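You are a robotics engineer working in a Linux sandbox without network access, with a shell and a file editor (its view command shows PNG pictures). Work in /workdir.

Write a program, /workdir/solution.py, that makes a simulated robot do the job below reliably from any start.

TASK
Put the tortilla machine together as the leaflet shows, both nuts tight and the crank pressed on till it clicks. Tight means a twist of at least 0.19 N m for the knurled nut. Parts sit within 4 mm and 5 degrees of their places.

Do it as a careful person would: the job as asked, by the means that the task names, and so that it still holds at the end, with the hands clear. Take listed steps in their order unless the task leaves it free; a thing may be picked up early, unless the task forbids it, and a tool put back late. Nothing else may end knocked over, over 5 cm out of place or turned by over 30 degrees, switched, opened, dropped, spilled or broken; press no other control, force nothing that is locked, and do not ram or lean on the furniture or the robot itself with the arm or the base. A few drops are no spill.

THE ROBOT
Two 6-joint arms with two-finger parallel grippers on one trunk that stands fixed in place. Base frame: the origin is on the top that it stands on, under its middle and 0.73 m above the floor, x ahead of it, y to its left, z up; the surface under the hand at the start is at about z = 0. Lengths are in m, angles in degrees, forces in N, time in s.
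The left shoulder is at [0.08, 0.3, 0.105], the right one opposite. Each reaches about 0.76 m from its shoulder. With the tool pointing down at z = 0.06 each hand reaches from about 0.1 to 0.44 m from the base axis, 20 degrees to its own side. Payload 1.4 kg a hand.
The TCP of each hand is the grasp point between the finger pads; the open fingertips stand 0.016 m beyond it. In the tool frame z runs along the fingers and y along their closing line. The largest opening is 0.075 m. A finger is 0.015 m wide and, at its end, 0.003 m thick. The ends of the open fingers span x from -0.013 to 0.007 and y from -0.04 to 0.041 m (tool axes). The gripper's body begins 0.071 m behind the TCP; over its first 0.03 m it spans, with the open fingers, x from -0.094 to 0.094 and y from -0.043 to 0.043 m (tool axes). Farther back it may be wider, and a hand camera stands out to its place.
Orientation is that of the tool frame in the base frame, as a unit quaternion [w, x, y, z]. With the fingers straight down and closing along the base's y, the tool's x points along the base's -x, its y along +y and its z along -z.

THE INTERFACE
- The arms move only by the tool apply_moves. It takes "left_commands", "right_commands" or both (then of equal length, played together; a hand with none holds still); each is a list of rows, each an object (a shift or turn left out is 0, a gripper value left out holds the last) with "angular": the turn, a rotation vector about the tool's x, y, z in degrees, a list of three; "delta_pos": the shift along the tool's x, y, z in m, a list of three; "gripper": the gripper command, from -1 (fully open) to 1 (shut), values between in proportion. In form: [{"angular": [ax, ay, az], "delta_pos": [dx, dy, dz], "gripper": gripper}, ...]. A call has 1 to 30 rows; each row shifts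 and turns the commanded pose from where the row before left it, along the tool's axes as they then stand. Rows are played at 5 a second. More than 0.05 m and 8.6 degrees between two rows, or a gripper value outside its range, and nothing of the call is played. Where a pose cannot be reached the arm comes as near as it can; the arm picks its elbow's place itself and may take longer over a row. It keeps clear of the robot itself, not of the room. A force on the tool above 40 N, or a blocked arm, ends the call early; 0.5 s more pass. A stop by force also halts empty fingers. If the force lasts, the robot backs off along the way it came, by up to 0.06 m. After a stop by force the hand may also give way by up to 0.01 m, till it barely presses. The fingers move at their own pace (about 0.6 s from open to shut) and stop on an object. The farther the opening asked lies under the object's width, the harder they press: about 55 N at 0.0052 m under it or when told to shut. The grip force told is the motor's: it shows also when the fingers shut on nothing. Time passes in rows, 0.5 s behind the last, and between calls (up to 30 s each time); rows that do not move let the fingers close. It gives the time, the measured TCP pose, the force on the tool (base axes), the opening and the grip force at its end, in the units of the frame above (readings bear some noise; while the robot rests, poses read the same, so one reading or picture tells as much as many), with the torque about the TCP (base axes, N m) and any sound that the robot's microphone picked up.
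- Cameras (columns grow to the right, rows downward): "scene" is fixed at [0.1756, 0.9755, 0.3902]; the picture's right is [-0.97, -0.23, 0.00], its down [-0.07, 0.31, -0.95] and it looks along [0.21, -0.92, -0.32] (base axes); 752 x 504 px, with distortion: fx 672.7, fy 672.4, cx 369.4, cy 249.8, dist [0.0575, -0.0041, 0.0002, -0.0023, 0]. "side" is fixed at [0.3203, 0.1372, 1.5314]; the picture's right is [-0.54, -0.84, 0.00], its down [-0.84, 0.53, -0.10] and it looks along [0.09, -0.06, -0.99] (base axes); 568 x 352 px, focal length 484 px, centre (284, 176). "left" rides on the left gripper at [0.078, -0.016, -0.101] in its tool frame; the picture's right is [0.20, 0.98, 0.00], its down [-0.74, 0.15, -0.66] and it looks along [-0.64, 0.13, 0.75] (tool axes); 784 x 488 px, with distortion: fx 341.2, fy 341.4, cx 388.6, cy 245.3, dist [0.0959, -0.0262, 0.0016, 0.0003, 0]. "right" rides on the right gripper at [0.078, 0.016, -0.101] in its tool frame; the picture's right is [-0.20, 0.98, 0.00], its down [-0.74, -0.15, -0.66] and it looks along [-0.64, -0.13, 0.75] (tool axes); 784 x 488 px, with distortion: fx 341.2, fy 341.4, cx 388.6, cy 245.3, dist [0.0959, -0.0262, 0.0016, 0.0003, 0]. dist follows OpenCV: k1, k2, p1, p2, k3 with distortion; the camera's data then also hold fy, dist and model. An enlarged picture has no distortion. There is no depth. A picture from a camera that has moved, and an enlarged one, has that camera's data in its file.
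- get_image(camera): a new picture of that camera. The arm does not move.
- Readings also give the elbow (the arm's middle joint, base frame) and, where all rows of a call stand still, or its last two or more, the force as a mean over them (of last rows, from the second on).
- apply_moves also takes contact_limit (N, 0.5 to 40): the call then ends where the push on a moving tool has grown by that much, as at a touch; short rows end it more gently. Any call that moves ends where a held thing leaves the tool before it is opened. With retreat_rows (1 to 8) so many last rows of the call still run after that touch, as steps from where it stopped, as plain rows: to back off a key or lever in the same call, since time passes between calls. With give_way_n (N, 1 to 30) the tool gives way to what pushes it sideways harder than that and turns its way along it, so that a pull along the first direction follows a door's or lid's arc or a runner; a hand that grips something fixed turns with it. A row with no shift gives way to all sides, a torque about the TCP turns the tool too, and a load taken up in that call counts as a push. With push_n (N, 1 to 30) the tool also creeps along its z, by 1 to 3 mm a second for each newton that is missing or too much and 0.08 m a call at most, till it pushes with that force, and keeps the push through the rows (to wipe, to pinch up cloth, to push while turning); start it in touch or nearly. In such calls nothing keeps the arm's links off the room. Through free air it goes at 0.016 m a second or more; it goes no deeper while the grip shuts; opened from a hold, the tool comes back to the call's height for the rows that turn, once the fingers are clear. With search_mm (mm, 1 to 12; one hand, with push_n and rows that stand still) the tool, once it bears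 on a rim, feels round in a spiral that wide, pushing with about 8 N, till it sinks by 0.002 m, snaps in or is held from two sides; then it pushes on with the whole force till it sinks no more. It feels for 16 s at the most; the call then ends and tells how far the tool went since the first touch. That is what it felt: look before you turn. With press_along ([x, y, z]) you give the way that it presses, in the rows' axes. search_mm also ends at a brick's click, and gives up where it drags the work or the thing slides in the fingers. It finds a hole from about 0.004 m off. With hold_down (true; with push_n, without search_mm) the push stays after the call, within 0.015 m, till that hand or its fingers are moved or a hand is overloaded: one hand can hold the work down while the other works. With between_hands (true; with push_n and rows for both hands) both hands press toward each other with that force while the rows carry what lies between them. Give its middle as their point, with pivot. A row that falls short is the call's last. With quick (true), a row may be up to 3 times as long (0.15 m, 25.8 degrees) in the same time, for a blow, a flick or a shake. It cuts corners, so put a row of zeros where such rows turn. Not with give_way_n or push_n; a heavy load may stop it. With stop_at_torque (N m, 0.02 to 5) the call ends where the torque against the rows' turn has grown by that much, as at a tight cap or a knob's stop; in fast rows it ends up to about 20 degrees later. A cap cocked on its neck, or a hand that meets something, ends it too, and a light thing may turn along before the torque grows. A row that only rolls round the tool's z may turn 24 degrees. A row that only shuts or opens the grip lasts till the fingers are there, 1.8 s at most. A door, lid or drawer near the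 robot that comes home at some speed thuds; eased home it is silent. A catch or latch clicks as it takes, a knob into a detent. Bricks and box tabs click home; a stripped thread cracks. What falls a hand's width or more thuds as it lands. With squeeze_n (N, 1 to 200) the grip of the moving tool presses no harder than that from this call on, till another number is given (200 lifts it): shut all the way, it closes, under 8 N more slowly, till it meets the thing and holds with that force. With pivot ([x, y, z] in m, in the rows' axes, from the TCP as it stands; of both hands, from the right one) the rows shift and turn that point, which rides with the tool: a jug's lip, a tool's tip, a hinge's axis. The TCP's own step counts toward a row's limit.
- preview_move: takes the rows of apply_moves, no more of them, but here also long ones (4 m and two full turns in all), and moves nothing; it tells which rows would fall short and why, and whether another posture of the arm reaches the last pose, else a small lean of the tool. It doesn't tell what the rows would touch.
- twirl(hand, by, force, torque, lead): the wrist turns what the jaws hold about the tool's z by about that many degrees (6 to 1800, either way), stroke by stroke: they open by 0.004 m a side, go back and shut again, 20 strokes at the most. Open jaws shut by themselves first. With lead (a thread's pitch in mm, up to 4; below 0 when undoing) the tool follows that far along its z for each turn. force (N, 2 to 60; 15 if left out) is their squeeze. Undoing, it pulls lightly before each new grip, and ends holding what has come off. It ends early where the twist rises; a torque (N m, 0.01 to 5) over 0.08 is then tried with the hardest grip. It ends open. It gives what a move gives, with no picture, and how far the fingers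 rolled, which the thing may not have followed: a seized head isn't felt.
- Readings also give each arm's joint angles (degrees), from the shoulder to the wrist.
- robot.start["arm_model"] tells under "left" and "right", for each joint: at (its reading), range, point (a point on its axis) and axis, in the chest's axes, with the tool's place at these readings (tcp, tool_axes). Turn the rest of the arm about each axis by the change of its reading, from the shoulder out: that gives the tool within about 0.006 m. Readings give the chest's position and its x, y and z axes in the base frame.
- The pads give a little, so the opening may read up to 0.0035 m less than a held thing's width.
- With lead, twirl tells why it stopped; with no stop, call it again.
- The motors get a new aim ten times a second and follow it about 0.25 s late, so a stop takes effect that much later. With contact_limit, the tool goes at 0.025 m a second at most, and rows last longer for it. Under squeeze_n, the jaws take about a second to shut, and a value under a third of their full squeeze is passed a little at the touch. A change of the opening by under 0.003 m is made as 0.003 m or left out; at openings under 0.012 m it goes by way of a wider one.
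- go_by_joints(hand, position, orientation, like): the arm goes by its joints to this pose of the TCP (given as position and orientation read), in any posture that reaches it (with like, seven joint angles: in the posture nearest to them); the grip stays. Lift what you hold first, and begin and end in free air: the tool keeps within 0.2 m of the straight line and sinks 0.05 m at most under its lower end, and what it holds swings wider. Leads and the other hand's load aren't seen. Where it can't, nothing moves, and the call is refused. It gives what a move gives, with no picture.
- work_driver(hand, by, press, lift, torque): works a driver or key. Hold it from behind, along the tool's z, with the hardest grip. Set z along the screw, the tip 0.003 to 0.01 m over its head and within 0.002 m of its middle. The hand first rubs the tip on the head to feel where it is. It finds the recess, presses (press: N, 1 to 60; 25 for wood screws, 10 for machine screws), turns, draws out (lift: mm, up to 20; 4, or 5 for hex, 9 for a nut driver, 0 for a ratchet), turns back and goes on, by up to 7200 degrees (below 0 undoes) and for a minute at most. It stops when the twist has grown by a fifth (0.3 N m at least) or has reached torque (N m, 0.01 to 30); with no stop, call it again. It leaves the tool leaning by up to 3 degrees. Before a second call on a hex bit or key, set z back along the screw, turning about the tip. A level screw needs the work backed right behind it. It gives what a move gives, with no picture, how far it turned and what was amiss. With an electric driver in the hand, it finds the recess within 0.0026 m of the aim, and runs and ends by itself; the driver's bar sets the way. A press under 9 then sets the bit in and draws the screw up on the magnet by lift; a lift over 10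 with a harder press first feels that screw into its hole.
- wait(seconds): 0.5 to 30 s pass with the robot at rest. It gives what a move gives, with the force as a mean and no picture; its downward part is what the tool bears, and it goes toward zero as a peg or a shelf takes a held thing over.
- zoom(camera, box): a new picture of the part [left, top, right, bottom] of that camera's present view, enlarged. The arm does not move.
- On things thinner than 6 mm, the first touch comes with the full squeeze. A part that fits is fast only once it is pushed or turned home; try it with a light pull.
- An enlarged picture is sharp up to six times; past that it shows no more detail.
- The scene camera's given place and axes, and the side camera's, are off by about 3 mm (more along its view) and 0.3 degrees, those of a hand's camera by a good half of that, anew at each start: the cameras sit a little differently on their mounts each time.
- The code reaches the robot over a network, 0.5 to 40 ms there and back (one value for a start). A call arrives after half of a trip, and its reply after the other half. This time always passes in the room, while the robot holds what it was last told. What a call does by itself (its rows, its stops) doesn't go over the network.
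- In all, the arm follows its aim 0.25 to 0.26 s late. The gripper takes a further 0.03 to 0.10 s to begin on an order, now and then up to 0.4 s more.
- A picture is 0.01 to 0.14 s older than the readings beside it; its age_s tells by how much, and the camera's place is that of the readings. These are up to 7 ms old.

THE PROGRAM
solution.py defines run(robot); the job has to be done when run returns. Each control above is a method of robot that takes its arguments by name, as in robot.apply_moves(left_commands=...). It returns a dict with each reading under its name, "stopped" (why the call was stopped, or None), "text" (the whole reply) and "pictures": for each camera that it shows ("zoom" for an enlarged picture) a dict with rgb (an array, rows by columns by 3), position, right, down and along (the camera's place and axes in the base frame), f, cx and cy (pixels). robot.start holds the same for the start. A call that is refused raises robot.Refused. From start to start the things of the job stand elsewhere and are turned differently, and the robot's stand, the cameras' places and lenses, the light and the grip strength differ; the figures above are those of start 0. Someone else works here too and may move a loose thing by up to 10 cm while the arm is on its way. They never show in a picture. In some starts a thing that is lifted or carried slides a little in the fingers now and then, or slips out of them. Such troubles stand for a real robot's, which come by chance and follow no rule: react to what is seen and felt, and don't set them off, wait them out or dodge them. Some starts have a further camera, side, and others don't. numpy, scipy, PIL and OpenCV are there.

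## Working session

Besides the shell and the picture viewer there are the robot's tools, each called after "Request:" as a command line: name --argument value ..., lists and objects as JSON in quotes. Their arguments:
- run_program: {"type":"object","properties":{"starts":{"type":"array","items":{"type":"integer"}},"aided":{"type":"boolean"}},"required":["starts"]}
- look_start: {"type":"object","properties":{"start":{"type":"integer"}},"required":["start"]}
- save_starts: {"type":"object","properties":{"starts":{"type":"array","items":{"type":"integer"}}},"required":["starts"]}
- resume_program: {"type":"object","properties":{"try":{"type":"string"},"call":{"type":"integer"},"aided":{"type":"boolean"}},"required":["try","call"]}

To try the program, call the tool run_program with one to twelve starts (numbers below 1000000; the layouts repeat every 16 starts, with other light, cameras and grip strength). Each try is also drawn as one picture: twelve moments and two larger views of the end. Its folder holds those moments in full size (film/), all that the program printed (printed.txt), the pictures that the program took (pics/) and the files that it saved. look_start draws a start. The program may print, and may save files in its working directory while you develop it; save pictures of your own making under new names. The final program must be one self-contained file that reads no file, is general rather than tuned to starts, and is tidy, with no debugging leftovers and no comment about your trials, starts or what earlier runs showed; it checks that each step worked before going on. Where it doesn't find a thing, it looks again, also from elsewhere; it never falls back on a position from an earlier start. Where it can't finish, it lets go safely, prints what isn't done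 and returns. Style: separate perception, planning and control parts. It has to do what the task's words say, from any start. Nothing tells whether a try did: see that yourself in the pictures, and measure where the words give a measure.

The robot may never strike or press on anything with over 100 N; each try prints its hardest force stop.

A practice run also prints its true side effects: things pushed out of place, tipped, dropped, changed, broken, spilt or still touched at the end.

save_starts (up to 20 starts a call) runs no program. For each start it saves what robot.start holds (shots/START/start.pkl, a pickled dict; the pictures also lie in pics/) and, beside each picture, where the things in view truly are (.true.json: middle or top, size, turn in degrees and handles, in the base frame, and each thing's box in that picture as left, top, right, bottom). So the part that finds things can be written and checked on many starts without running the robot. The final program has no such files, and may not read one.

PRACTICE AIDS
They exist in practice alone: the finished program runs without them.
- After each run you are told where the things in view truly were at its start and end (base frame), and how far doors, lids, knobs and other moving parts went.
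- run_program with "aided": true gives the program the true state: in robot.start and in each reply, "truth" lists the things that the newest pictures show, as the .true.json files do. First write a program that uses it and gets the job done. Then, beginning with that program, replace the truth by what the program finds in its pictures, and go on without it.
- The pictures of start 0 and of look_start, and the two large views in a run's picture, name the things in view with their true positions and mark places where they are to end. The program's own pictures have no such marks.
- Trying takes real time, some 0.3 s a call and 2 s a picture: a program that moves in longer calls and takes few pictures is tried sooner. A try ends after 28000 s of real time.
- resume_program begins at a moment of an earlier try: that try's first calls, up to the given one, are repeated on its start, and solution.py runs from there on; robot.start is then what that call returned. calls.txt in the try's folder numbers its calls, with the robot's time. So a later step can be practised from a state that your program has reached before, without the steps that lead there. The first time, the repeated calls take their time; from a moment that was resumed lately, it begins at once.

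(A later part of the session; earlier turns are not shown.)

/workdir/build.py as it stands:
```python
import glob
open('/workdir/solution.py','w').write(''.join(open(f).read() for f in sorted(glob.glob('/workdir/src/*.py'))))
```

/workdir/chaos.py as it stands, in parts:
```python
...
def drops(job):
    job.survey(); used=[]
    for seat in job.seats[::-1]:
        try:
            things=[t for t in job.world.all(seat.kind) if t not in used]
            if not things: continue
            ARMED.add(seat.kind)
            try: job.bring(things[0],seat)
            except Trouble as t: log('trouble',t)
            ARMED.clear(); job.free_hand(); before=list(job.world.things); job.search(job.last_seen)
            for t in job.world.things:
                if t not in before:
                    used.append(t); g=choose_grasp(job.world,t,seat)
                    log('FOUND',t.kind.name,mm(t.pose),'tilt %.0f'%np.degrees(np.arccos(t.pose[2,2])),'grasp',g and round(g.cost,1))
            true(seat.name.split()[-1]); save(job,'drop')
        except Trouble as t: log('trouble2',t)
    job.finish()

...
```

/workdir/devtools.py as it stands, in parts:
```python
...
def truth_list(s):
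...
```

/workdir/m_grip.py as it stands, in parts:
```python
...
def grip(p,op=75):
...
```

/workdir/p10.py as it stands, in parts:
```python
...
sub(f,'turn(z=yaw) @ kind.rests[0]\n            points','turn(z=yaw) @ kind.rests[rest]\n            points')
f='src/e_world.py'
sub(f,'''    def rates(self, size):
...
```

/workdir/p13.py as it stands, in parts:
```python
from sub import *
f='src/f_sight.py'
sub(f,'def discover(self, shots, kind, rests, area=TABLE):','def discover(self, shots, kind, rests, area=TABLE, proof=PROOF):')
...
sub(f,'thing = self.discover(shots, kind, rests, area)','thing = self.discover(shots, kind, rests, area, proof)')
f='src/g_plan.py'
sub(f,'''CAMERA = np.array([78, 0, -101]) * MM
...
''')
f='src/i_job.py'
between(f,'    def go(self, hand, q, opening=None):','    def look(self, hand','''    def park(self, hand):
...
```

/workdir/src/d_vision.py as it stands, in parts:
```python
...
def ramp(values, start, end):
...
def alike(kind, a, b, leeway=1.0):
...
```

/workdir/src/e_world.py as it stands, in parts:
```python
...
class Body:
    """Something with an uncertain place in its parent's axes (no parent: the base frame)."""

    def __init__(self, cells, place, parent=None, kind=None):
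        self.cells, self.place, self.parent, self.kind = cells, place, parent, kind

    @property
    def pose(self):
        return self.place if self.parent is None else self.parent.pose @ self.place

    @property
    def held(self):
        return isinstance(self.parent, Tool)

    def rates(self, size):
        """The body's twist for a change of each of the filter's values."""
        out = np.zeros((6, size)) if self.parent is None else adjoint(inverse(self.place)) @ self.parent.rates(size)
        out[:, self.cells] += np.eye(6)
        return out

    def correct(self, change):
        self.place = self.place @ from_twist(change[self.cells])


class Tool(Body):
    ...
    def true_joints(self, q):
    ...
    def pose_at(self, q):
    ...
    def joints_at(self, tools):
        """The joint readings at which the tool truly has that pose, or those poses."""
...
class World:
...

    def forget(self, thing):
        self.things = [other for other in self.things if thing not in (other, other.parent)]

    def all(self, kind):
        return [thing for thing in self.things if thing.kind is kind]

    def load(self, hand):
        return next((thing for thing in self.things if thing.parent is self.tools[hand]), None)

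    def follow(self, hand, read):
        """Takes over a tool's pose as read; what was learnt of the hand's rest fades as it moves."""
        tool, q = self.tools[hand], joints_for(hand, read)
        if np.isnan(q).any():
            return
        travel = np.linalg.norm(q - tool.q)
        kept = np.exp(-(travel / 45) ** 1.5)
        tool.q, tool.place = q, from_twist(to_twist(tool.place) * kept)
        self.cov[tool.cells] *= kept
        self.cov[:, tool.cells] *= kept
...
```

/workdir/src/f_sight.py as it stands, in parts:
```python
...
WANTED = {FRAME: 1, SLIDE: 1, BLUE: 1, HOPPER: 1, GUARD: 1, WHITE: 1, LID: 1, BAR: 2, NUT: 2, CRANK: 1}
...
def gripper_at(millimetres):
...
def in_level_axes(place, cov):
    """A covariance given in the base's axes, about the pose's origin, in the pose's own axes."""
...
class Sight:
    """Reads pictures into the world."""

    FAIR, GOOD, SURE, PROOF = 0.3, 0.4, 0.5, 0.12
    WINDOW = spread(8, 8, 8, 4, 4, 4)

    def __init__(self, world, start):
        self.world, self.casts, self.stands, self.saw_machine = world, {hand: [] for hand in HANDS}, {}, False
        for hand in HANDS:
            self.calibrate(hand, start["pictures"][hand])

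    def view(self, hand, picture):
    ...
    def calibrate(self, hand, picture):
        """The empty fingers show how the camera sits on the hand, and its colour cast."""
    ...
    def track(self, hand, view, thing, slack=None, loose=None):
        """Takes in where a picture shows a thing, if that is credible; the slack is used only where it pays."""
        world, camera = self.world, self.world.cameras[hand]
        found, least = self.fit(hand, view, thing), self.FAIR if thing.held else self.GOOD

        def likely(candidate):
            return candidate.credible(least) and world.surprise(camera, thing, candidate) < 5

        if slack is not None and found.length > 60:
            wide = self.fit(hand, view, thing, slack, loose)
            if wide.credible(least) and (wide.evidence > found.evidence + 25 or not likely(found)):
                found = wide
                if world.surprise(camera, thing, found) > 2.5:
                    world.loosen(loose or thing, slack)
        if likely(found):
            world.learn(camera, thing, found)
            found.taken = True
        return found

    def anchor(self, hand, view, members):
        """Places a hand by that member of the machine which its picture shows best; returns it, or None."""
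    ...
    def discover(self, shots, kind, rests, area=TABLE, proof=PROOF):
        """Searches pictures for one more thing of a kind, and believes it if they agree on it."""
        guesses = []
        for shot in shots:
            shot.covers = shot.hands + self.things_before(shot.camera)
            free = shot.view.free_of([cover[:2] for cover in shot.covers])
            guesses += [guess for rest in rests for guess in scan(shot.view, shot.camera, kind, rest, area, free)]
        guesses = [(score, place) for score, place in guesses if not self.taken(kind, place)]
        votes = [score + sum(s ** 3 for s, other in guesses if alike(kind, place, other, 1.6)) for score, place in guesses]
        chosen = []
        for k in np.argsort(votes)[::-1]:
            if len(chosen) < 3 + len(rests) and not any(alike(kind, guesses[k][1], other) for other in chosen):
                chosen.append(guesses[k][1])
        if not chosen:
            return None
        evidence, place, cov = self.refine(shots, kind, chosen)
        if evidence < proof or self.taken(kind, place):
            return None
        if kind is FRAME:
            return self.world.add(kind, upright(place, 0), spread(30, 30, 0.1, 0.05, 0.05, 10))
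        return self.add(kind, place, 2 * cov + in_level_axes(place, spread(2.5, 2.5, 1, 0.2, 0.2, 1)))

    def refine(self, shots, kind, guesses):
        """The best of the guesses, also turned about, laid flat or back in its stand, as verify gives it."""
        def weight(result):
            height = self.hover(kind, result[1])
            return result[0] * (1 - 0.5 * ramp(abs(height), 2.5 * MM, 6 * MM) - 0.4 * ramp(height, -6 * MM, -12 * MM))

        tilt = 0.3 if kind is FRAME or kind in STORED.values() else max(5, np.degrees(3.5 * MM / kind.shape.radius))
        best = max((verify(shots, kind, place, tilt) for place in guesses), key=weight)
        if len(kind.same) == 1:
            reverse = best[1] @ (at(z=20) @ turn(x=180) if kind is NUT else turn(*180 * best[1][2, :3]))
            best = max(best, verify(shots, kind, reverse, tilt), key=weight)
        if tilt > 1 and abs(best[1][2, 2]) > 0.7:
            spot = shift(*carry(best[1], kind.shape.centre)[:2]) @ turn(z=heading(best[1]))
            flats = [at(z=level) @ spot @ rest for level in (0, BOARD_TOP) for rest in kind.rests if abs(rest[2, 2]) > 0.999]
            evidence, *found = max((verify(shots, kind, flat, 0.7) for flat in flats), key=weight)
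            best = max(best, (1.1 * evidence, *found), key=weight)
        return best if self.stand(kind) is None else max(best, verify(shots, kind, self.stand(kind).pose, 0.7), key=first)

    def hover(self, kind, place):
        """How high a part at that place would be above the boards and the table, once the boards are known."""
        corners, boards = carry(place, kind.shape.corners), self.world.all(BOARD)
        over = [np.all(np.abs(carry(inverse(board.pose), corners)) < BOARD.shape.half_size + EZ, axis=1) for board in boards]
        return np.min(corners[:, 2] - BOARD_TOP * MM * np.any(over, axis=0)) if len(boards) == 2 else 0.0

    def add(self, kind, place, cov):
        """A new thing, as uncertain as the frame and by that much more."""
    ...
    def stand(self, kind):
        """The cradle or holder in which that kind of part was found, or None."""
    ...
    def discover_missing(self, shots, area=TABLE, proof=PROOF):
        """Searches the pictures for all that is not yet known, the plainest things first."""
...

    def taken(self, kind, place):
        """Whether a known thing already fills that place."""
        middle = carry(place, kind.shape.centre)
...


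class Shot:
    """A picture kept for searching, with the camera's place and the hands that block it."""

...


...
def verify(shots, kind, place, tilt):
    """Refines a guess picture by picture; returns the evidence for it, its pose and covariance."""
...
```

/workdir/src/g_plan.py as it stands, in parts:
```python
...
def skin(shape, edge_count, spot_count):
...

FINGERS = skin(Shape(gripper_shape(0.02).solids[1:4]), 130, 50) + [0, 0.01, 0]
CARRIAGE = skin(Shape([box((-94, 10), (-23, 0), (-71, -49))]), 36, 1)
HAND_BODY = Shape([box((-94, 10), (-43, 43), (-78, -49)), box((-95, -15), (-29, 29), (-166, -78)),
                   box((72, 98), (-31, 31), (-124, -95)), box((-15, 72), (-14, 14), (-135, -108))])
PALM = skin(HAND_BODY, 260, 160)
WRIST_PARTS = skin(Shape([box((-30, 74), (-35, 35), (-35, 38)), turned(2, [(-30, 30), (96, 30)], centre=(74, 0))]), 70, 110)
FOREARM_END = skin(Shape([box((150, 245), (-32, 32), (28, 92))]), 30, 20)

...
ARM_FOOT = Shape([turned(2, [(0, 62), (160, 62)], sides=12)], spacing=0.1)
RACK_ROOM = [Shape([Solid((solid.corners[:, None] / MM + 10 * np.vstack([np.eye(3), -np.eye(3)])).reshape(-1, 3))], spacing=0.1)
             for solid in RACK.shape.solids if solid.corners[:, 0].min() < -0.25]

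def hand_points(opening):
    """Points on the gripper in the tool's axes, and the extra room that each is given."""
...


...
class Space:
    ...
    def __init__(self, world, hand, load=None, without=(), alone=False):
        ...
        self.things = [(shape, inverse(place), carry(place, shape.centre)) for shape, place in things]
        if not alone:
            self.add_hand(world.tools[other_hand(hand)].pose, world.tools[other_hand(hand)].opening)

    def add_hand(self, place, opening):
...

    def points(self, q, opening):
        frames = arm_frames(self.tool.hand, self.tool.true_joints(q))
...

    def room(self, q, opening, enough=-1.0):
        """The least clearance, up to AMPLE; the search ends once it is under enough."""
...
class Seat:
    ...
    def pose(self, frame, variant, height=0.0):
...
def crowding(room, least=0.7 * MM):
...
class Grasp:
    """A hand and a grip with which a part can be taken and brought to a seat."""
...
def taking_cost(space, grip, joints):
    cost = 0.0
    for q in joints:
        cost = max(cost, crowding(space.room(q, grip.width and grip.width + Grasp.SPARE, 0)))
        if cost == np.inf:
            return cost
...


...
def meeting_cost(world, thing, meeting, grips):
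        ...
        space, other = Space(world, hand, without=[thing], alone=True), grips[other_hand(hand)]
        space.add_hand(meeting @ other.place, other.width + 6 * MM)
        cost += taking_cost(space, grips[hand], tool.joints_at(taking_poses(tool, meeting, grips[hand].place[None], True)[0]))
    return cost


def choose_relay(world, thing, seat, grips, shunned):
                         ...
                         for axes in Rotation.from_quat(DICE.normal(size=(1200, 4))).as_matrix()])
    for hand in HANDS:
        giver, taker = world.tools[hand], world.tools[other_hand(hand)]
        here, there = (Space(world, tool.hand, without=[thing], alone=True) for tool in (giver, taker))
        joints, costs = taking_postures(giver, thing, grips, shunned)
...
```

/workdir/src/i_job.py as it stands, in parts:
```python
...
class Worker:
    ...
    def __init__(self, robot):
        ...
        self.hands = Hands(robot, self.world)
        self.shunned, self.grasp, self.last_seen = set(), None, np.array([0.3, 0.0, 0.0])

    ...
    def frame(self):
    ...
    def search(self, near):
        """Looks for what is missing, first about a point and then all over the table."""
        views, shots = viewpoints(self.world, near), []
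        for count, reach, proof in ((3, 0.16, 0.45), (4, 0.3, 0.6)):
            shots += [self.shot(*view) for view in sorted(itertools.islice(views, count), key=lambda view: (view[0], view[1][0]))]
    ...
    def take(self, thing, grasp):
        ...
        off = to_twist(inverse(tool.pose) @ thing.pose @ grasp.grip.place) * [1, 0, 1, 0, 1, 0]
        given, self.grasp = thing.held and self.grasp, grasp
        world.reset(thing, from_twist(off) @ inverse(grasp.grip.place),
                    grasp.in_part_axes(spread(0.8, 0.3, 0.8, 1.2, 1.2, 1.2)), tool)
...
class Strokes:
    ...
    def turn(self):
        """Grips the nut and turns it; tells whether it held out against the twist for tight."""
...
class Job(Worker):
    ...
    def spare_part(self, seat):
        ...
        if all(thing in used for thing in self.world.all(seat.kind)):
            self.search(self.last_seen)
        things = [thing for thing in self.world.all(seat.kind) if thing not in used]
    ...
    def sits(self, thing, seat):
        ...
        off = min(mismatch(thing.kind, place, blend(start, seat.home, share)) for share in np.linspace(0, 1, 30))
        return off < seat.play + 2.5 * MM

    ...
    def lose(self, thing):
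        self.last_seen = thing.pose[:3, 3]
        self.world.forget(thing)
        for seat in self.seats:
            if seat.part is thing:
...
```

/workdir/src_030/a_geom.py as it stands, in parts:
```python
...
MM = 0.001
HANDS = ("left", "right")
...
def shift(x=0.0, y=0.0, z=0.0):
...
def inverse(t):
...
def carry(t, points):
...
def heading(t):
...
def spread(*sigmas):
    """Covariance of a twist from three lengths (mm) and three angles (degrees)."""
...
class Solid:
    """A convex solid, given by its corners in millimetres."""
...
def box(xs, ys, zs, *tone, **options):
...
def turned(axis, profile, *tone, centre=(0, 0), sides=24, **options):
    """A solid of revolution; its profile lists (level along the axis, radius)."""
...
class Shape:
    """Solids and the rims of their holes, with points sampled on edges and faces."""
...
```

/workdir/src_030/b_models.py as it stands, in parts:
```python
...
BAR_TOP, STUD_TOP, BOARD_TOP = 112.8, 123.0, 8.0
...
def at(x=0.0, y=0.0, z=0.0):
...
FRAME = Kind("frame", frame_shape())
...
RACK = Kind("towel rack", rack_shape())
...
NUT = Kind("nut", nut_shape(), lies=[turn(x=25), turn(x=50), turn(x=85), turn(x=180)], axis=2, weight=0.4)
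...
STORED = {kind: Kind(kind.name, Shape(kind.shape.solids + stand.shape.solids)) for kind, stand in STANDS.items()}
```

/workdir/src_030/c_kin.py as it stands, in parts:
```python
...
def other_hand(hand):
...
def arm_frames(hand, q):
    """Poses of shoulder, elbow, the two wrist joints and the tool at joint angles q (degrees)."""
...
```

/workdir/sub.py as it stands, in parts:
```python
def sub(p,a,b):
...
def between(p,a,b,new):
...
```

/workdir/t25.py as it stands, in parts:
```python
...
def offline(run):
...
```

```bash
cd /workdir && cat > p15.py <<'EOF'
from sub import *
G='src/g_plan.py'; J='src/i_job.py'; S='src/f_sight.py'
sub(G,'''WRIST_PARTS = skin(Shape([box((-30, 74), (-35, 35), (-35, 38)), turned(2, [(-30, 30), (96, 30)], centre=(74, 0))]), 70, 110)
''','''WRIST_BODY = Shape([box((-30, 74), (-35, 35), (-35, 38)), turned(2, [(-30, 30), (96, 30)], centre=(74, 0))])
WRIST_PARTS = skin(WRIST_BODY, 70, 110)
FOREARM_BODY = Shape([box((0, 245), (-32, 32), (28, 92))], spacing=0.1)
''')
between(G,'RACK_ROOM = ','def hand_points','''RACK_ROOM = [grown([solid], 10) for solid in RACK.shape.solids if solid.corners[:, 0].min() < -0.25]


@functools.lru_cache(maxsize=None)
def finger_room(millimetres):
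    return grown(gripper_at(millimetres).solids, 2)


''')
sub(G,'''FINGERS = skin(''','''def grown(solids, margin):
    """A shape that surrounds the solids by a margin (mm)."""
    steps = margin * np.vstack([np.eye(3), -np.eye(3)])
    return Shape([Solid((solid.corners[:, None] / MM + steps).reshape(-1, 3)) for solid in solids], spacing=0.1)


FINGERS = skin(''')
between(G,'''        if not alone:
''','''    def points(self, q, opening):''','''        self.other = world.tools[other_hand(hand)]
        if not alone:
            self.add_other_arm(self.other.q, self.other.opening)

    def add_other_arm(self, q, opening):
        _, elbow, bend, _, _ = pose(self.other.offset) @ np.array(arm_frames(self.other.hand, self.other.true_joints(q)))
        parts = [(FOREARM_BODY, elbow), (WRIST_BODY, bend), (HAND_BODY, self.other.pose_at(q)),
                 (finger_room(round(opening / MM)), self.other.pose_at(q))]
        self.things += [(shape, inverse(place), carry(place, shape.centre)) for shape, place in parts]

''')
sub(G,'''    for q in joints:
        cost = max(cost, crowding(space.room(q, grip.width and grip.width + Grasp.SPARE, 0)))
''','''    for q, opening in [(q, grip.width and grip.width + Grasp.SPARE) for q in joints] + [(joints[0], grip.width)]:
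        cost = max(cost, crowding(space.room(q, opening, 0)))
''')
sub(G,'''        space.add_hand(meeting @ other.place, other.width + 6 * MM)
''','''        space.add_other_arm(space.other.joints_at(meeting @ other.place), other.width)
''')
sub(J,'''return off < seat.play + 2.5 * MM''','''return off < 2 * seat.play + 0.5 * MM''')
EOF
cat sub.py; python p15.py; grep -n "RACK_ROOM\|finger_room" src/*.py; sed -n 1,60p src/g_plan.py | tail -40; time python t54.py 4 nut bar
```

```text
def sub(p,a,b):
    p='/workdir/'+p; s=open(p).read(); assert s.count(a)==1,(p,a,s.count(a)); open(p,'w').write(s.replace(a,b))
def between(p,a,b,new):
    p='/workdir/'+p; s=open(p).read(); i=s.index(a); j=s.index(b,i); open(p,'w').write(s[:i]+new+s[j:])
src/g_plan.py:43:RACK_ROOM = [grown([solid], 10) for solid in RACK.shape.solids if solid.corners[:, 0].min() < -0.25]
src/g_plan.py:47:def finger_room(millimetres):
src/g_plan.py:71:        things += [(shape, world.rack) for shape in RACK_ROOM if world.rack is not None]
src/g_plan.py:80:                 (finger_room(round(opening / MM)), self.other.pose_at(q))]
                      for points, count in ((shape.points, edge_count), (shape.spots, spot_count))])


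def grown(solids, margin):
    """A shape that surrounds the solids by a margin (mm)."""
    steps = margin * np.vstack([np.eye(3), -np.eye(3)])
    return Shape([Solid((solid.corners[:, None] / MM + steps).reshape(-1, 3)) for solid in solids], spacing=0.1)


FINGERS = skin(Shape(gripper_shape(0.02).solids[1:4]), 130, 50) + [0, 0.01, 0]
CARRIAGE = skin(Shape([box((-94, 10), (-23, 0), (-71, -49))]), 36, 1)
HAND_BODY = Shape([box((-94, 10), (-43, 43), (-78, -49)), box((-95, -15), (-29, 29), (-166, -78)),
                   box((72, 98), (-31, 31), (-124, -95)), box((-15, 72), (-14, 14), (-135, -108))])
PALM = skin(HAND_BODY, 260, 160)
WRIST_BODY = Shape([box((-30, 74), (-35, 35), (-35, 38)), turned(2, [(-30, 30), (96, 30)], centre=(74, 0))])
WRIST_PARTS = skin(WRIST_BODY, 70, 110)
FOREARM_BODY = Shape([box((0, 245), (-32, 32), (28, 92))], spacing=0.1)
FOREARM_END = skin(Shape([box((150, 245), (-32, 32), (28, 92))]), 30, 20)

TRUNK = Shape([turned(2, [(0, 60), (50, 60), (108, 44)], sides=12),
               tapered([((-22, 22), (-22, 22), 108), ((-190, -146), (-22, 22), 450)])], spacing=0.1)
ARM_FOOT = Shape([turned(2, [(0, 62), (160, 62)], sides=12)], spacing=0.1)
RACK_ROOM = [grown([solid], 10) for solid in RACK.shape.solids if solid.corners[:, 0].min() < -0.25]


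@functools.lru_cache(maxsize=None)
def finger_room(millimetres):
    return grown(gripper_at(millimetres).solids, 2)


def hand_points(opening):
    """Points on the gripper in the tool's axes, and the extra room that each is given."""
    jaw = np.vstack([FINGERS, CARRIAGE]) - [0, opening / 2, 0]
    margins = np.r_[np.zeros(len(FINGERS)), np.full(len(CARRIAGE), 3 * MM)]
    return np.vstack([jaw, jaw * [1, -1, 1], PALM]), np.r_[margins, margins, np.full(len(PALM), 3 * MM)]


def overreach(points):
    """How far points stand out toward the back of the table, where the leaflet leans."""
    return np.max(points[:, 0] - 0.51 - 0.3 * points[:, 2])
nut 1 direct 0.2
nut 2 direct 2.1
nut 3 [488. 306.  16.] l c16.7 w24.8 lean 46 meet [ 41. -19. 115.  31.  46. -11.] ('c6.4', [36.0, -24.0, 127.0, 25.0, 52.0, 78.0]) 0 2
nut 4 [386. 126.  11.] l c9.8 w24.8 lean 20 meet [ 14. -14. 121.   3.  22.   7.] ('c3.6', [32.0, 4.0, 105.0, 15.0, 39.0, 90.0]) 0 3
nut 1 direct 2.3
nut 2 direct 3.1
nut 3 direct 3.2
nut 4 [436. 292.  16.] l c11.5 w24.8 lean 10 meet [ 31. -41. 144.  -4.  59.  54.] ('c4.2', [33.0, 11.0, 100.0, 49.0, 17.0, 84.0]) 0 5
nut 1 direct 7.0
nut 2 direct 0.8
nut 3 direct 4.3
nut 4 [464. 287.  16.] l c9.7 w24.8 lean 0 meet [ 42. -30. 147. -21.  71.  64.] ('c3.9', [24.0, -1.0, 117.0, 37.0, 22.0, 87.0]) 0 2
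nut 1 direct 5.2
nut 2 direct 1.9
nut 3 [436. 292.  16.] l c10.1 w24.8 lean 35 meet [35.  9. 82. 59. 49. 98.] ('c6.1', [40.0, -41.0, 144.0, -7.0, 93.0, 68.0]) 0 10
nut 4 [446. 249.  16.] l c10.9 w24.8 lean 0 meet [ 15. -27. 130.  -3.  46.  43.] ('c4.3', [31.0, 13.0, 97.0, 12.0, 26.0, 104.0]) 0 3
bar 1 [440. 340.  22.] l c13.1 w9.9 lean 10 meet [ 38. -23. 106.  55.  73.  72.] ('c5.7', [85.0, -21.0, 134.0, 2.0, 123.0, -116.0]) 0 1
bar 2 [445. 209.  22.] l c6.0 w11.3 lean 0 meet [ 45. -15. 113.  17.  62. -34.] ('c3.7', [15.0, -14.0, 116.0, 41.0, 31.0, 107.0]) 0 1
bar 1 [440. 140.  22.] l c7.9 w7.8 lean 14 meet [ 36. -29. 115.  45.  64. -96.] ('c1.7', [45.0, 10.0, 74.0, 62.0, 61.0, 29.0]) 0 0
bar 2 [440. 190.  22.] l c6.2 w11.3 lean 0 meet [ 44. -38. 129.  31.  75. -12.] ('c4.1', [36.0, 7.0, 102.0, 53.0, 32.0, 108.0]) 0 1
bar 1 [440. 140.  22.] l c6.8 w7.8 lean 14 meet [49. -4. 86. 63. 60. 16.] ('c2.0', [57.0, -32.0, 113.0, 49.0, 77.0, -100.0]) 0 1
bar 2 [440. 240.  22.] l c6.3 w11.3 lean 0 meet [ 52. -13.  99.  47.  91. -27.] ('c5.1', [24.0, 7.0, 111.0, 28.0, 15.0, 104.0]) 0 1
bar 1 [440. 240.  22.] l c10.6 w9.9 lean 10 meet [ 26.  -2. 102.  53.  55.  95.] ('c3.9', [50.0, -20.0, 125.0, 8.0, 107.0, 59.0]) 0 1
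bar 2 [440. 340.  22.] l c6.9 w11.3 lean 0 meet [ 71. -10.  93.  51. 109. -24.] ('c5.6', [21.0, -20.0, 125.0, 31.0, 26.0, 104.0]) 0 1
real	0m36.874s
user	0m37.203s
sys	0m0.076s
```

```bash
cd /workdir && cat > p16.py <<'EOF'
from sub import *
G='src/g_plan.py'; J='src/i_job.py'; S='src/f_sight.py'; W='src/e_world.py'
between(S,'''    def refine(self''','''    def hover(self''','''    def refine(self, shots, kind, guesses):
        """The best of the guesses, also turned about, laid flat or back in its stand, as verify gives it."""
        def judge(guess, tilt, bonus=1.0):
            evidence, place, cov = verify(shots, kind, guess, tilt)
            height = self.hover(kind, place)
            return evidence * (bonus - 0.5 * ramp(abs(height), 2.5 * MM, 6 * MM) - 0.4 * ramp(height, -6 * MM, -12 * MM)), place, cov

        free = 0.3 if kind is FRAME or kind in STORED.values() else max(5, np.degrees(3.5 * MM / kind.shape.radius))
        best = max((judge(guess, free) for guess in guesses), key=first)
        if len(kind.same) == 1:
            reverse = best[1] @ (at(z=20) @ turn(x=180) if kind is NUT else turn(*180 * best[1][2, :3]))
            best = max(best, judge(reverse, free), key=first)
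        if free > 1 and abs(best[1][2, 2]) > 0.7:
            spot = shift(*carry(best[1], kind.shape.centre)[:2]) @ turn(z=heading(best[1]))
            flats = [at(z=level) @ spot @ rest for level in (0, BOARD_TOP) for rest in kind.rests if abs(rest[2, 2]) > 0.999]
            best = max(best, *(judge(flat, 0.7, 1.1) for flat in flats), key=first)
        return best if self.stand(kind) is None else max(best, verify(shots, kind, self.stand(kind).pose, 0.7), key=first)

''')
sub(S,'''        return self.add(kind, place, 2 * cov + in_level_axes(place, spread(2.5, 2.5, 1, 0.2, 0.2, 1)))
''','''        thing = self.add(kind, place, 2 * cov + in_level_axes(place, spread(2.5, 2.5, 1, 0.2, 0.2, 1)))
        thing.doubtful = evidence < self.PLAIN
        return thing
''')
sub(S,'''FAIR, GOOD, SURE, PROOF = 0.3, 0.4, 0.5, 0.12''','''FAIR, GOOD, SURE, PROOF, PLAIN = 0.3, 0.4, 0.5, 0.12, 0.45''')
sub(S,'''        for hand in HANDS:
            self.calibrate(hand, start["pictures"][hand])
''','''        self.mirages, self.last_seen = [], {}
        for hand in HANDS:
            self.calibrate(hand, start["pictures"][hand])
''')
between(S,'''    def taken(self''','''class Shot''','''    def forget(self, thing):
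        """Gives up a thing; one that was never plain to see may have been a mirage."""
        if thing.doubtful:
            self.mirages.append((thing.kind, thing.pose))
        if not thing.doubtful or thing.kind not in self.last_seen:
            self.last_seen[thing.kind] = thing.pose[:3, 3]
        self.world.forget(thing)

    def taken(self, kind, place):
        """Whether a known thing, or a mirage, already fills that place."""
        middle = carry(place, kind.shape.centre)
        return (any(np.linalg.norm(carry(thing.pose, thing.kind.shape.centre) - middle)
                    < 0.35 * min(kind.shape.radius, thing.kind.shape.radius) + 4 * MM
                    for thing in self.world.things if thing.kind in WANTED)
                or any(seeming is kind and alike(kind, place, where) for seeming, where in self.mirages))


''')
sub(W,'''        self.cells, self.place, self.parent, self.kind = cells, place, parent, kind
''','''        self.cells, self.place, self.parent, self.kind, self.doubtful = cells, place, parent, kind, False
''')
sub(J,'''        self.shunned, self.grasp, self.last_seen = set(), None, np.array([0.3, 0.0, 0.0])''','''        self.shunned, self.grasp = set(), None''')
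sub(J,'''            self.search(self.last_seen)''','''            self.search(self.sight.last_seen.get(seat.kind, self.frame.pose[:3, 3]))''')
sub(J,'''        self.last_seen = thing.pose[:3, 3]
        self.world.forget(thing)
''','''        self.sight.forget(thing)
''')
sub(J,'''((3, 0.16, 0.45), (4, 0.3, 0.6))''','''((3, 0.16, Sight.PLAIN), (4, 0.3, 1.3 * Sight.PLAIN))''')
sub(J,'''        given, self.grasp = thing.held and self.grasp, grasp
''','''        given, self.grasp, thing.doubtful = thing.held and self.grasp, grasp, False
''')
EOF
python p16.py; sed -i 's/job.search(job.last_seen)/job.search(job.sight.last_seen[seat.kind])/' chaos.py; cat t49.py; sed -n 75,177p src/e_world.py
```

```text
from t25 import *
import resource
for run in sys.argv[1:]:
    t0=time.process_time()
    s,w,si,shots=offline(run); S=shots[1:9]+shots[10:]
    a=resource.getrusage(0).ru_maxrss/1e3
    si.discover_missing(S); si.discover_rack([shots[0],shots[9]])
    print(run,compare(w,truth_list(s%16)),w.rack[:2,3].round(3),'mem %.0f %.0f cpu %.0f'%(a,resource.getrusage(0).ru_maxrss/1e3,time.process_time()-t0))
    del shots,S,si,w
    def __init__(self, start):
        self.cov, self.bodies, self.things, self.rack = np.zeros((0, 0)), [], [], None
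        self.tools, self.cameras, self.told_mounts = {}, {}, {}
        for hand in HANDS:
            tool = Tool(hand, self.extend, start)
            mount = inverse(read_pose(start, hand)) @ camera_pose(start["pictures"][hand])
            self.tools[hand], self.told_mounts[hand] = tool, mount
            self.cameras[hand] = Body(self.extend(spread(1.5, 1.5, 2, 0.2, 0.2, 0.2)), mount, tool)
            self.bodies += [tool, self.cameras[hand]]
            self.learn(None, tool, Match(tool.pose, np.linalg.inv(spread(4, 4, 4, 30, 30, 30))))

    def extend(self, cov):
        old = len(self.cov)
        self.cov = np.pad(self.cov, (0, len(cov)))
        self.cov[old:, old:] = cov
        return slice(old, len(self.cov))

    def add(self, kind, place, cov, parent=None):
        thing = Body(self.extend(cov), place, parent, kind)
        self.bodies.append(thing)
        self.things.append(thing)
        return thing

    def forget(self, thing):
        self.things = [other for other in self.things if thing not in (other, other.parent)]

    def all(self, kind):
        return [thing for thing in self.things if thing.kind is kind]

    def load(self, hand):
        return next((thing for thing in self.things if thing.parent is self.tools[hand]), None)

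    def follow(self, hand, read):
        """Takes over a tool's pose as read; what was learnt of the hand's rest fades as it moves."""
        tool, q = self.tools[hand], joints_for(hand, read)
        if np.isnan(q).any():
            return
        travel = np.linalg.norm(q - tool.q)
        kept = np.exp(-(travel / 45) ** 1.5)
        tool.q, tool.place = q, from_twist(to_twist(tool.place) * kept)
        self.cov[tool.cells] *= kept
        self.cov[:, tool.cells] *= kept
        self.loosen(tool, (1 - kept ** 2) * Tool.REST + min(travel / 0.5, 1) ** 2 * Tool.PLAY)

    def follow_reply(self, reply):
        for hand, tool in self.tools.items():
            self.follow(hand, read_pose(reply, hand))
            tool.opening = reply[hand + "_opening"]

    def follow_picture(self, hand, picture):
        self.follow(hand, camera_pose(picture) @ inverse(self.told_mounts[hand]))

    def loosen(self, body, cov):
        self.cov[body.cells, body.cells] += cov

    def reset(self, thing, place, cov, parent=None):
        thing.place, thing.parent = place, parent
        self.cov[thing.cells] = 0
        self.cov[:, thing.cells] = 0
        self.loosen(thing, cov)

    def attach(self, thing, parent):
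        """Lets the thing go with another parent from where it is now."""
        place, rates = self.between(parent, thing)
        change = np.eye(len(self.cov))
        change[thing.cells] = rates
        thing.place, thing.parent, self.cov = place, parent, change @ self.cov @ change.T

    def between(self, outer, inner):
        """The pose of one body in the axes of another, and its rates."""
        if outer is None:
            return inner.pose, inner.rates(len(self.cov))
        place = inverse(outer.pose) @ inner.pose
        return place, inner.rates(len(self.cov)) - adjoint(inverse(place)) @ outer.rates(len(self.cov))

    def doubt(self, outer, inner):
        rates = self.between(outer, inner)[1]
        return rates @ self.cov @ rates.T

    def surprise(self, outer, inner, found):
        """How many standard deviations a match lies from what was expected."""
        off = to_twist(inverse(self.between(outer, inner)[0]) @ found.place)
        weight = self._terms(outer, inner, found)[1]
        return np.sqrt(abs(off @ np.linalg.solve(np.eye(6) + weight @ self.doubt(outer, inner), weight @ off)))

    def learn(self, outer, inner, found):
        """Takes in a measured pose of one body in the axes of another."""
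        total = np.zeros(len(self.cov))
        for _ in range(3):
            rates, weight, pull = self._terms(outer, inner, found)
            gain = self.cov @ rates.T @ np.linalg.inv(np.eye(6) + weight @ rates @ self.cov @ rates.T)
            change = gain @ (pull + weight @ rates @ total) - total
            total += change
            for body in self.bodies:
                body.correct(change)
        self.cov = self.cov - gain @ weight @ rates @ self.cov
        self.cov = (self.cov + self.cov.T) / 2

    def _terms(self, outer, inner, found):
        place, rates = self.between(outer, inner)
        soften = np.linalg.inv(np.eye(6) + found.knowledge @ (self.FLOOR if inner.kind is None else inner.kind.floor))
        off = to_twist(inverse(place) @ found.place)
        return rates, soften @ found.knowledge, soften @ (found.knowledge @ off + found.pull)
```

```bash
cd /workdir && cat > p17.py <<'EOF'
from sub import *
G='src/g_plan.py'; J='src/i_job.py'; S='src/f_sight.py'; W='src/e_world.py'
sub(J,'''        given, self.grasp, thing.doubtful = thing.held and self.grasp, grasp, False
''','''        given, self.grasp = thing.held and self.grasp, grasp
''')
sub(S,'''            found.taken = True
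        return found
''','''            found.taken = True
            thing.doubtful &= found.merit < 0.6
        return found
''')
sub(W,'''        self.cells, self.place, self.parent, self.kind, self.doubtful = cells, place, parent, kind, False
''','''        self.cells, self.place, self.parent, self.kind = cells, place, parent, kind
''')
sub(W,'''(no parent: the base frame)."""

''','''(no parent: the base frame)."""

    doubtful = False

''')
EOF
python p17.py
cat t25.py | head -30; ls runs | grep "^02[79]\|^030" | tr '\n' ' '; (python t49.py 029_start68 029_start70 029_start73 029_start76 029_start78 > o1.txt 2>&1 &  python t49.py 027_start46 027_start49 027_start53 027_start55 027_start58 027_start63 > o2.txt 2>&1; wait); cat o1.txt o2.txt | cut -c1-420
```

```text
"""offline survey from a run's pictures"""
from devtools import *
import resource,dl
from PIL import Image
def run_pics(run,hand=None):
    out=[]
    for f in sorted(glob.glob(f'runs/{run}/pics/*.json')):
        if 'true' in f: continue
        j=json.load(open(f)); j['rgb']=np.array(Image.open(f[:-4]+'png').convert('RGB')); out.append((f.split('/')[-1][:-5],j))
    return out
def offline(run):
    s=int(run.split('start')[1]); P=run_pics(run); P0=[p for p in P if p[0].startswith('000')]; P=P[len(P0):]
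    st=dict(pickle.load(open(f'shots/{s%16}/start.pkl','rb')))
    w=World(st); si=Sight(w,st); shots=[]
    for n,p in P[:18]:
        h=n.split('_')[1]; w.follow_picture(h,p); w.tools[h].opening=0.0
        w.follow(other_hand(h),forward(other_hand(h),Worker.PARK))
        si.calibrate(h,p); shots.append(Shot(si,h,si.view(h,p)))
    return s,w,si,shots
if __name__=='__main__':
    t0=time.process_time(); s,w,si,shots=offline(sys.argv[1]); S=shots[1:9]+shots[10:]
    si.discover_missing(S)
    print('%.0fs'%(time.process_time()-t0),compare(w,truth_list(s)))
    ims=[overlay(sh.view,[(t.kind.shape,inverse(sh.camera)@t.pose,(0,255,0)) for t in w.things]) for sh in S[8:]]
    mont('v/a.jpg',ims,3,scale=0.65)
027_start46 027_start49 027_start53 027_start55 027_start58 027_start63 029_start1008 029_start1011 029_start1013 029_start66 029_start68 029_start70 029_start73 029_start76 029_start78 030_start100 030_start101 030_start102 030_start103 030_start104 030_start105 030_start106 030_start107 030_start108 029_start68 frame [-2 -2  0] 1; whit [-7 -1  2] 1; blue [-7 -1  2] 1; bar [-4  0  0] 2; bar [-3 -2 -1] 9; guard [-6  1  0] 1; hopper [ 0 -3 -1] 0; lid [ 3 -7 -2] 1; slide [-2 -4  2] 0; nut [-4  0 -1] 0; nut [-5 -2 -1] 1; crank [ 0 -5  0] 1; board [-5  0  0] 1; board [ 0 -5  0] 0 [ 0.81 -0.37] mem 386 390 cpu 60
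029_start70 frame [2 0 0] 0; whit [-2  2  2] 1; blue [-1  2  2] 1; bar [ 1  2 -1] 1; bar [ 2  1 -1] 10; guard [-1  3  0] 0; hopper [ 4  0 -2] 2; lid [ 9 -3 -3] 1; slide [ 7 -1  0] 1; nut [-1  3  0] 1; nut [ 1  1 -1] 0; crank [ 4 -1  0] 0; board [-1  2  0] 0; board [ 3 -1  0] 0 [ 0.81 -0.42] mem 391 391 cpu 60
029_start73 frame [-1  1  0] 0; whit [-4  3  1] 1; blue [-4  2  2] 1; bar [-3  4  0] 1; bar [-1  3 -1] 3; guard [-3  4  0] 1; hopper [ 1  0 -1] 2; lid [ 2  0 -1] 0; slide [0 2 1] 1; nut [-1  5 -2] 1; nut [-2  2 -2] 1; crank [0 0 0] 0; board [-4  3  0] 0; board [ 0 -1  0] 0 [ 0.81 -0.32] mem 391 391 cpu 57
029_start76 frame [ 2  4 -1] 0; whit [1 5 1] 1; blue [0 4 2] 1; bar [ 2  5 -1] 1; bar [ 3  5 -1] 0; guard [ 2  6 -1] 1; hopper [ 6  2 -3] 1; lid [-4  8 -1] 1; slide [3 4 1] 1; nut [ 2  6 -2] 0; nut [ 2  4 -1] 0; crank [ 3  1 -1] 1; board [1 0 0] 1; board [1 5 0] 0 [ 0.82 -0.22] mem 392 392 cpu 57
029_start78 frame [-5 -2  0] 0; whit [-8  0  2] 1; blue [-8  0  2] 0; bar [-6 -1  0] 2; bar [-5 -1 -1] 2; guard [-7  0  0] 0; hopper [-4 -3 -1] 2; lid [ 0 -7 -4] 1; slide [-5 -4  1] 1; nut [-6  0 -1] 0; crank [-4 -4  0] 1; board [-7  0  0] 0; board [-5 -3  0] 0; nut [-6 -1 -1] 0 [ 0.81 -0.41] mem 406 406 cpu 58
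027_start46 frame [-1 -2  0] 0; whit [-3  0  2] 1; blue [-2  0  2] 0; bar [ 0 -1 -1] 3; bar [ 0 -2 -1] 2; guard [-2  0  0] 0; hopper [ 0 -3 -2] 2; lid [ 2 -8 -4] 1; slide [-1 -4  1] 1; nut [-1  0 -1] 0; crank [-1 -4  0] 1; board [-2  0  0] 0; board [-1 -3  0] 0; nut [-1 -1 -1] 1 [ 0.81 -0.42] mem 400 404 cpu 59
027_start49 frame [1 0 0] 0; whit [-3  1  2] 1; blue [-2  1  2] 1; bar [-1  2  0] 1; bar [ 1  1 -1] 2; guard [-2  2  0] 1; hopper [ 3 -2 -1] 0; lid [ 6 -4 -2] 1; slide [1 4 1] 1; nut [ 0  1 -1] 0; nut [ 0  0 -1] 1; crank [ 4 -4  0] 0; board [-2  1  0] 0; board [ 2 -3  0] 0 [ 0.82 -0.33] mem 404 404 cpu 61
027_start53 frame [5 0 0] 0; whit [4 1 1] 1; blue [3 1 2] 0; bar [5 2 0] 1; bar [ 5  0 -1] 3; guard [4 1 1] 1; hopper [ 6 -2 -1] 0; lid [ 7 -3 -2] 0; slide [ 4 -3  0] 1; nut [ 5  1 -2] 0; nut [ 5  1 -2] 0; crank [ 4 -3  0] 2; board [4 1 0] 0; board [ 4 -3  0] 0 [ 0.82 -0.32] mem 404 404 cpu 58
027_start55 frame [1 1 0] 1; whit [3 2 2] 0; blue [3 2 2] 0; bar [2 2 0] 0; bar [ 3  1 -1] 1; guard [4 1 0] 0; hopper [-2 -4  1] 1; lid [-1 -6 -1] 12; slide [-2  2  1] 1; nut [4 1 0] 0; nut [ 2  2 -1] 1; crank [ 0 -1  0] 1; board [3 2 0] 0; board [-3 -3  0] 0 [ 0.83 -0.33] mem 404 404 cpu 61
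027_start58 frame [ 0  2 -1] 0; whit [-3  3  1] 1; blue [-3  3  2] 0; bar [-2  4  0] 1; bar [ 0  3 -1] 1; guard [-2  4  0] 1; hopper [0 1 0] 1; lid [1 0 0] 0; slide [0 3 0] 1; nut [-2  4  0] 0; nut [-2  2 -1] 0; crank [ 0 -1  0] 2; board [-2  3  0] 0; board [-2  0  0] 1 [ 0.81 -0.31] mem 404 404 cpu 60
027_start63 frame [2 1 0] 1; whit [-3  2  2] 1; blue [-3  2  2] 1; bar [-1  3 -1] 1; bar [ 2  2 -1] 10; guard [-3  4  0] 2; hopper [ 4  0 -1] 0; lid [ 6 -2 -2] 1; slide [ 3 -1 -2] 1; nut [-92  44   4] 0 !!!; nut [ 0  2 -1] 0; crank [ 3 -2  0] 1; board [-2  2  0] 1; board [ 2 -1  0] 1 [ 0.82 -0.36] mem 404 404 cpu 72
```

```bash
cd /workdir && grep -m1 "survey" runs/027_start63/log.txt | cut -c1-420; grep -n "search\|not where" runs/027_start63/log.txt | head; time python t14.py 0 5 9 2>&1 | cut -c1-120
```

```text
[71 127s] survey frame [2 1 0] 0; whit [-1  1  1] 1; blue [-1  1  2] 0; bar [0 2 0] 2; bar [ 3  1 -1] 10; guard [0 3 0] 1; hopper [ 3  0 -1] 0; lid [ 6 -2 -3] 1; slide [ 1 -1  1] 1; nut [ 2  1 -2] 59; nut [1 1 0] 0; crank [ 3 -2 -1] 2; board [1 2 0] 1; board [ 2 -1  0] 0 rack [-4.  3.]
1:[38 50s] search [327. -17.  -0.] ['nut']
2:[71 127s] searched; missing []
182:[339 700s] search [458. 251.  56.] ['gear guard']
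183:[345 708s] searched; missing []
start 0
  white roller l c0.2 rel0.0 w46 at [-1  8  4] z [ 0.2 -0.2 -1. ] [ 0.2 -0.2 -1. ] sl 17 34 room 8.4 12.0 over -118 3 0s
  blue roller  l c4.8 rel4.5 w46 at [-6  7  8] z [ 0.6 -0.  -0.8] [ 0.6 -0.  -0.8] sl 14 44 room 2.8 3.5 over -206 3 1s
  bearing bar  l c1.6 rel1.5 w18 at [-4  0 29] z [-0.2 -0.3 -0.9] [ 0.3  0.  -0.9] sl 16 18 room 12.0 4.9 over -7 3 0s
  bearing bar  l c4.3 rel4.5 w18 at [-32   0  33] z [-0.   0.2 -1. ] [ 0.2 -0.  -1. ] sl 25 17 room 5.6 4.9 over -46 3 0
  nut          l c1.3 rel0.0 w25 at [ 0 -5 19] z [ 0.3  0.  -0.9] [ 0.2 -0.3 -0.9] sl 38 23 room 3.1 9.0 over -187 2 1s
  nut          l c0.6 rel0.0 w25 at [ 0  0 21] z [ 0.   0.2 -1. ] [ 0.2  0.1 -1. ] sl 29 10 room 4.9 10.8 over -34 2 0s
  gear guard   l c2.8 rel13.5 w12 at [-39  -4 101] z [ 0.   0.2 -1. ] [ 0.2  0.  -1. ] sl 7 22 room 12.0 2.5 over -21 2 
  hopper       r c2.0 rel0.0 w3 at [-35 -13  49] z [-0.  -0.5 -0.9] [ 0.   0.5 -0.9] sl 8 21 room 12.0 12.0 over -11 2 0
  lid          r c0.9 rel0.0 w25 at [-1 -5 35] z [ 0.4  0.3 -0.9] [ 0.1  0.5 -0.9] sl 44 24 room 12.0 12.0 over -21 2 0s
  slide        r c0.0 rel0.0 w6 at [-59  -2  28] z [ 0.  0. -1.] [ 0.  0. -1.] sl 33 22 room 12.0 10.0 over -206 5 0s
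  push         l c2.8 rel0.0 w0 at [-73  -1  28] z [ 0.5 -0.1 -0.8] [ 0.5 -0.1 -0.8] sl 50 51 room 12.0 12.0 over -292  
  crank        r c1.5 rel0.0 w5 at [ 20 -23  10] z [ 0. -0. -1.] [ 0.  0. -1.] sl 34 10 room 4.5 9.2 over -113 3 0s
start 5
  white roller l c0.2 rel0.0 w46 at [-1  8  4] z [ 0.2 -0.2 -1. ] [ 0.2 -0.2 -1. ] sl 17 34 room 8.4 12.0 over -118 3 0s
  blue roller  l c4.8 rel4.5 w46 at [-6  7  8] z [ 0.6 -0.  -0.8] [ 0.6 -0.  -0.8] sl 14 44 room 2.8 3.5 over -206 3 1s
  bearing bar  l c1.2 rel0.0 w18 at [-5  0 28] z [ 0.5  0.  -0.9] [ 0.5  0.  -0.9] sl 58 28 room 12.0 4.8 over -56 3 0s
  bearing bar  l c0.9 rel1.5 w18 at [-3  0 30] z [ 0.2  0.  -1. ] [ 0.2  0.  -1. ] sl 33 20 room 12.0 4.4 over -20 2 0s
  nut          l c1.3 rel0.0 w25 at [ 0 -5 19] z [ 0.3  0.  -0.9] [ 0.2 -0.3 -0.9] sl 49 23 room 3.1 9.0 over -131 2 0s
  nut          l c0.6 rel0.0 w25 at [ 2 -3 20] z [ 0.2  0.1 -1. ] [ 0.1 -0.1 -1. ] sl 41 16 room 4.2 10.1 over -159 2 0s
  gear guard   l c2.8 rel13.5 w12 at [-39  -4 101] z [ 0.   0.2 -1. ] [ 0.2  0.  -1. ] sl 7 22 room 12.0 2.5 over -21 2 
  hopper       r c0.6 rel0.0 w3 at [-35  -4  49] z [ 0.   0.3 -0.9] [ 0.   0.3 -0.9] sl 28 17 room 12.0 12.0 over -28 3 
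  lid          r c1.6 rel0.0 w25 at [ 5  4 34] z [ 0.6  0.  -0.8] [ 0.5  0.4 -0.8] sl 64 44 room 12.0 12.0 over -1 4 0s
  slide        r c0.1 rel0.0 w6 at [-59  -3  28] z [ 0.   0.2 -1. ] [ 0.   0.2 -1. ] sl 38 35 room 12.0 10.0 over -172 4
  push         l c2.8 rel0.0 w0 at [-73  -1  28] z [ 0.5 -0.1 -0.8] [ 0.5 -0.1 -0.8] sl 50 51 room 12.0 12.0 over -292  
  crank        r c1.5 rel0.0 w5 at [ 20 -23  10] z [ 0. -0. -1.] [ 0.  0. -1.] sl 33 10 room 4.5 9.2 over -84 3 0s
start 9
  white roller l c0.2 rel0.0 w46 at [-1  8  4] z [ 0.2 -0.2 -1. ] [ 0.2 -0.2 -1. ] sl 17 34 room 8.4 12.0 over -118 3 0s
  blue roller  l c4.8 rel4.5 w46 at [-6  7  8] z [ 0.6 -0.  -0.8] [ 0.6 -0.  -0.8] sl 14 44 room 2.8 3.5 over -206 3 1s
  bearing bar  l c1.2 rel0.0 w18 at [-5  0 28] z [ 0.5  0.  -0.9] [ 0.5  0.  -0.9] sl 62 28 room 12.0 4.8 over -56 3 0s
  bearing bar  l c1.8 rel0.0 w18 at [-6  0 27] z [ 0.   0.6 -0.8] [ 0.6  0.  -0.8] sl 14 49 room 8.4 5.0 over -37 3 0s
  nut          l c1.3 rel0.0 w25 at [ 1  5 19] z [ 0.3  0.  -0.9] [ 0.  -0.3 -0.9] sl 49 18 room 3.1 9.0 over -5 2 0s
  nut          l c0.6 rel0.0 w25 at [ 2 -3 20] z [ 0.2  0.1 -1. ] [ 0.1 -0.1 -1. ] sl 41 16 room 4.2 10.1 over -159 2 0s
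  gear guard   l c2.8 rel13.5 w12 at [-39  -4 101] z [ 0.   0.2 -1. ] [ 0.2  0.  -1. ] sl 7 22 room 12.0 2.5 over -21 2 
  hopper       r c0.9 rel0.0 w3 at [35  5 49] z [-0.   0.5 -0.9] [ 0.   0.5 -0.9] sl 31 29 room 12.0 12.0 over -37 2 0s
  lid          r c0.9 rel0.0 w25 at [ 4  4 35] z [ 0.5 -0.  -0.9] [ 0.4  0.3 -0.9] sl 59 28 room 12.0 12.0 over -1 4 0s
  slide        r c0.0 rel0.0 w6 at [-59  -2  28] z [ 0.  0. -1.] [ 0.  0. -1.] sl 32 22 room 12.0 10.0 over -201 4 0s
  push         l c2.8 rel0.0 w0 at [-73  -1  28] z [ 0.5 -0.1 -0.8] [ 0.5 -0.1 -0.8] sl 50 51 room 12.0 12.0 over -292  
  crank        r c1.5 rel0.0 w5 at [ 20 -23  10] z [ 0. -0. -1.] [ 0.  0. -1.] sl 33 10 room 4.5 9.2 over -97 2 0s
real	0m27.554s
user	0m27.837s
sys	0m0.111s
```

```bash
cd /workdir && cat > t65.py <<'EOF'
from t25 import *
f=lambda kind,T:'%s t%.0f h%.0f'%((carry(T,kind.shape.centre)*1e3).round().astype(int),np.degrees(np.arccos(T[2,2])),heading(T))
_r=Sight.refine
def refine(s,shots,kind,g):
    o=_r(s,shots,kind,g); print('    refine',kind.name,f(kind,o[1]),'ev %.2f'%(o[0]),[f(kind,x) for x in g] if kind is NUT else ''); return o
Sight.refine=refine
for run in sys.argv[1:]:
    s,w,si,shots=offline(run); S=shots[1:9]+shots[10:]
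    si.discover_missing(S); print([(t['name'],np.round(t['centre'],3),t.get('tilt')) for t in truth_list(s%16) if 'nut' in t['name'] or 'bar' in t['name']])
EOF
(python t65.py 027_start63 > o1.txt 2>&1 & SRC=src_030 python t65.py 027_start63 > o2.txt 2>&1; wait); cat o1.txt; grep nut o2.txt
```

```text
    refine frame [329  -5  64] t0 h1 ev 0.80 
    refine slide [ 349 -224   26] t1 h6 ev 1.85 
    refine blue roller [299 333  33] t0 h1 ev 1.31 
    refine hopper [ 480 -217   34] t0 h6 ev 2.12 
    refine gear guard [469 357  57] t0 h91 ev 2.32 
    refine white roller [378 324  34] t0 h1 ev 1.64 
    refine lid [ 509 -426   24] t0 h-167 ev 0.89 
    refine bearing bar [453 129  18] t9 h62 ev 2.08 
    refine bearing bar [451 211  15] t1 h1 ev 2.12 
    refine nut [295 170  15] t0 h-2 ev 2.68 ['[298 170  12] t0 h0', '[290 172  12] t0 h0', '[305 167  12] t0 h0', '[303 182  12] t0 h0']
    refine nut [387 125  10] t35 h4 ev -0.48 ['[383 127  12] t0 h0', '[390 125  12] t0 h0', '[375 130  12] t0 h0', '[435 587  12] t0 h0']
    refine nut [389 125   9] t36 h-101 ev -0.37 ['[385 127  14] t25 h-103', '[600 140  17] t85 h0', '[590 140  17] t85 h0', '[385 127  14] t25 h-171', '[383 127  15] t50 h-120', '[385 127  15] t50 h-86', '[610 140  17] t85 h0']
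    refine crank [ 375 -381   14] t2 h6 ev 1.22 
[('bearing bar', array([0.45, 0.21, 0.02]), 0), ('bearing bar', array([0.45, 0.13, 0.02]), 10), ('knurled nut', array([0.39, 0.13, 0.01]), 57), ('knurled nut', array([0.29, 0.17, 0.02]), 0)]
    refine nut [295 170  15] t0 h-1 ev 2.69 ['[298 170  12] t0 h0', '[290 172  12] t0 h0', '[305 167  12] t0 h0', '[303 182  12] t0 h0']
    refine nut [389 125   8] t35 h-4 ev -0.47 ['[383 127  12] t0 h0', '[390 125  12] t0 h0', '[375 130  12] t0 h0', '[220 587  12] t0 h0']
    refine nut [388 125  10] t38 h-98 ev -0.56 ['[385 127  14] t25 h-103', '[600 140  17] t85 h0', '[590 140  17] t85 h0', '[385 127  14] t25 h-171', '[385 127  15] t50 h-86', '[383 127  15] t50 h-120', '[610 140  17] t85 h0']
[('bearing bar', array([0.45, 0.21, 0.02]), 0), ('bearing bar', array([0.45, 0.13, 0.02]), 10), ('knurled nut', array([0.39, 0.13, 0.01]), 57), ('knurled nut', array([0.29, 0.17, 0.02]), 0)]
```

```bash
cd /workdir && python build.py && cp solution.py sol_built_033.py && rm -rf src_033 && cp -r src src_033 && cp sol_mix.py solution.py && cat sol_mix.py
```

```text
import sys; sys.path.insert(0,'/workdir')
from devrun import *
@guarded
def run(robot):
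    job=begin(robot); CUR['limit']=1900; n=int(os.getcwd().split('start')[-1].split('_')[0])
    if n>=1600:
        import chaos; chaos.overturn(job,chaos.PLANS[n//1600-1])
    elif n>=1000:
        import chaos; chaos.drops(job)
    else: log('UNDONE',job.carry_out())
```

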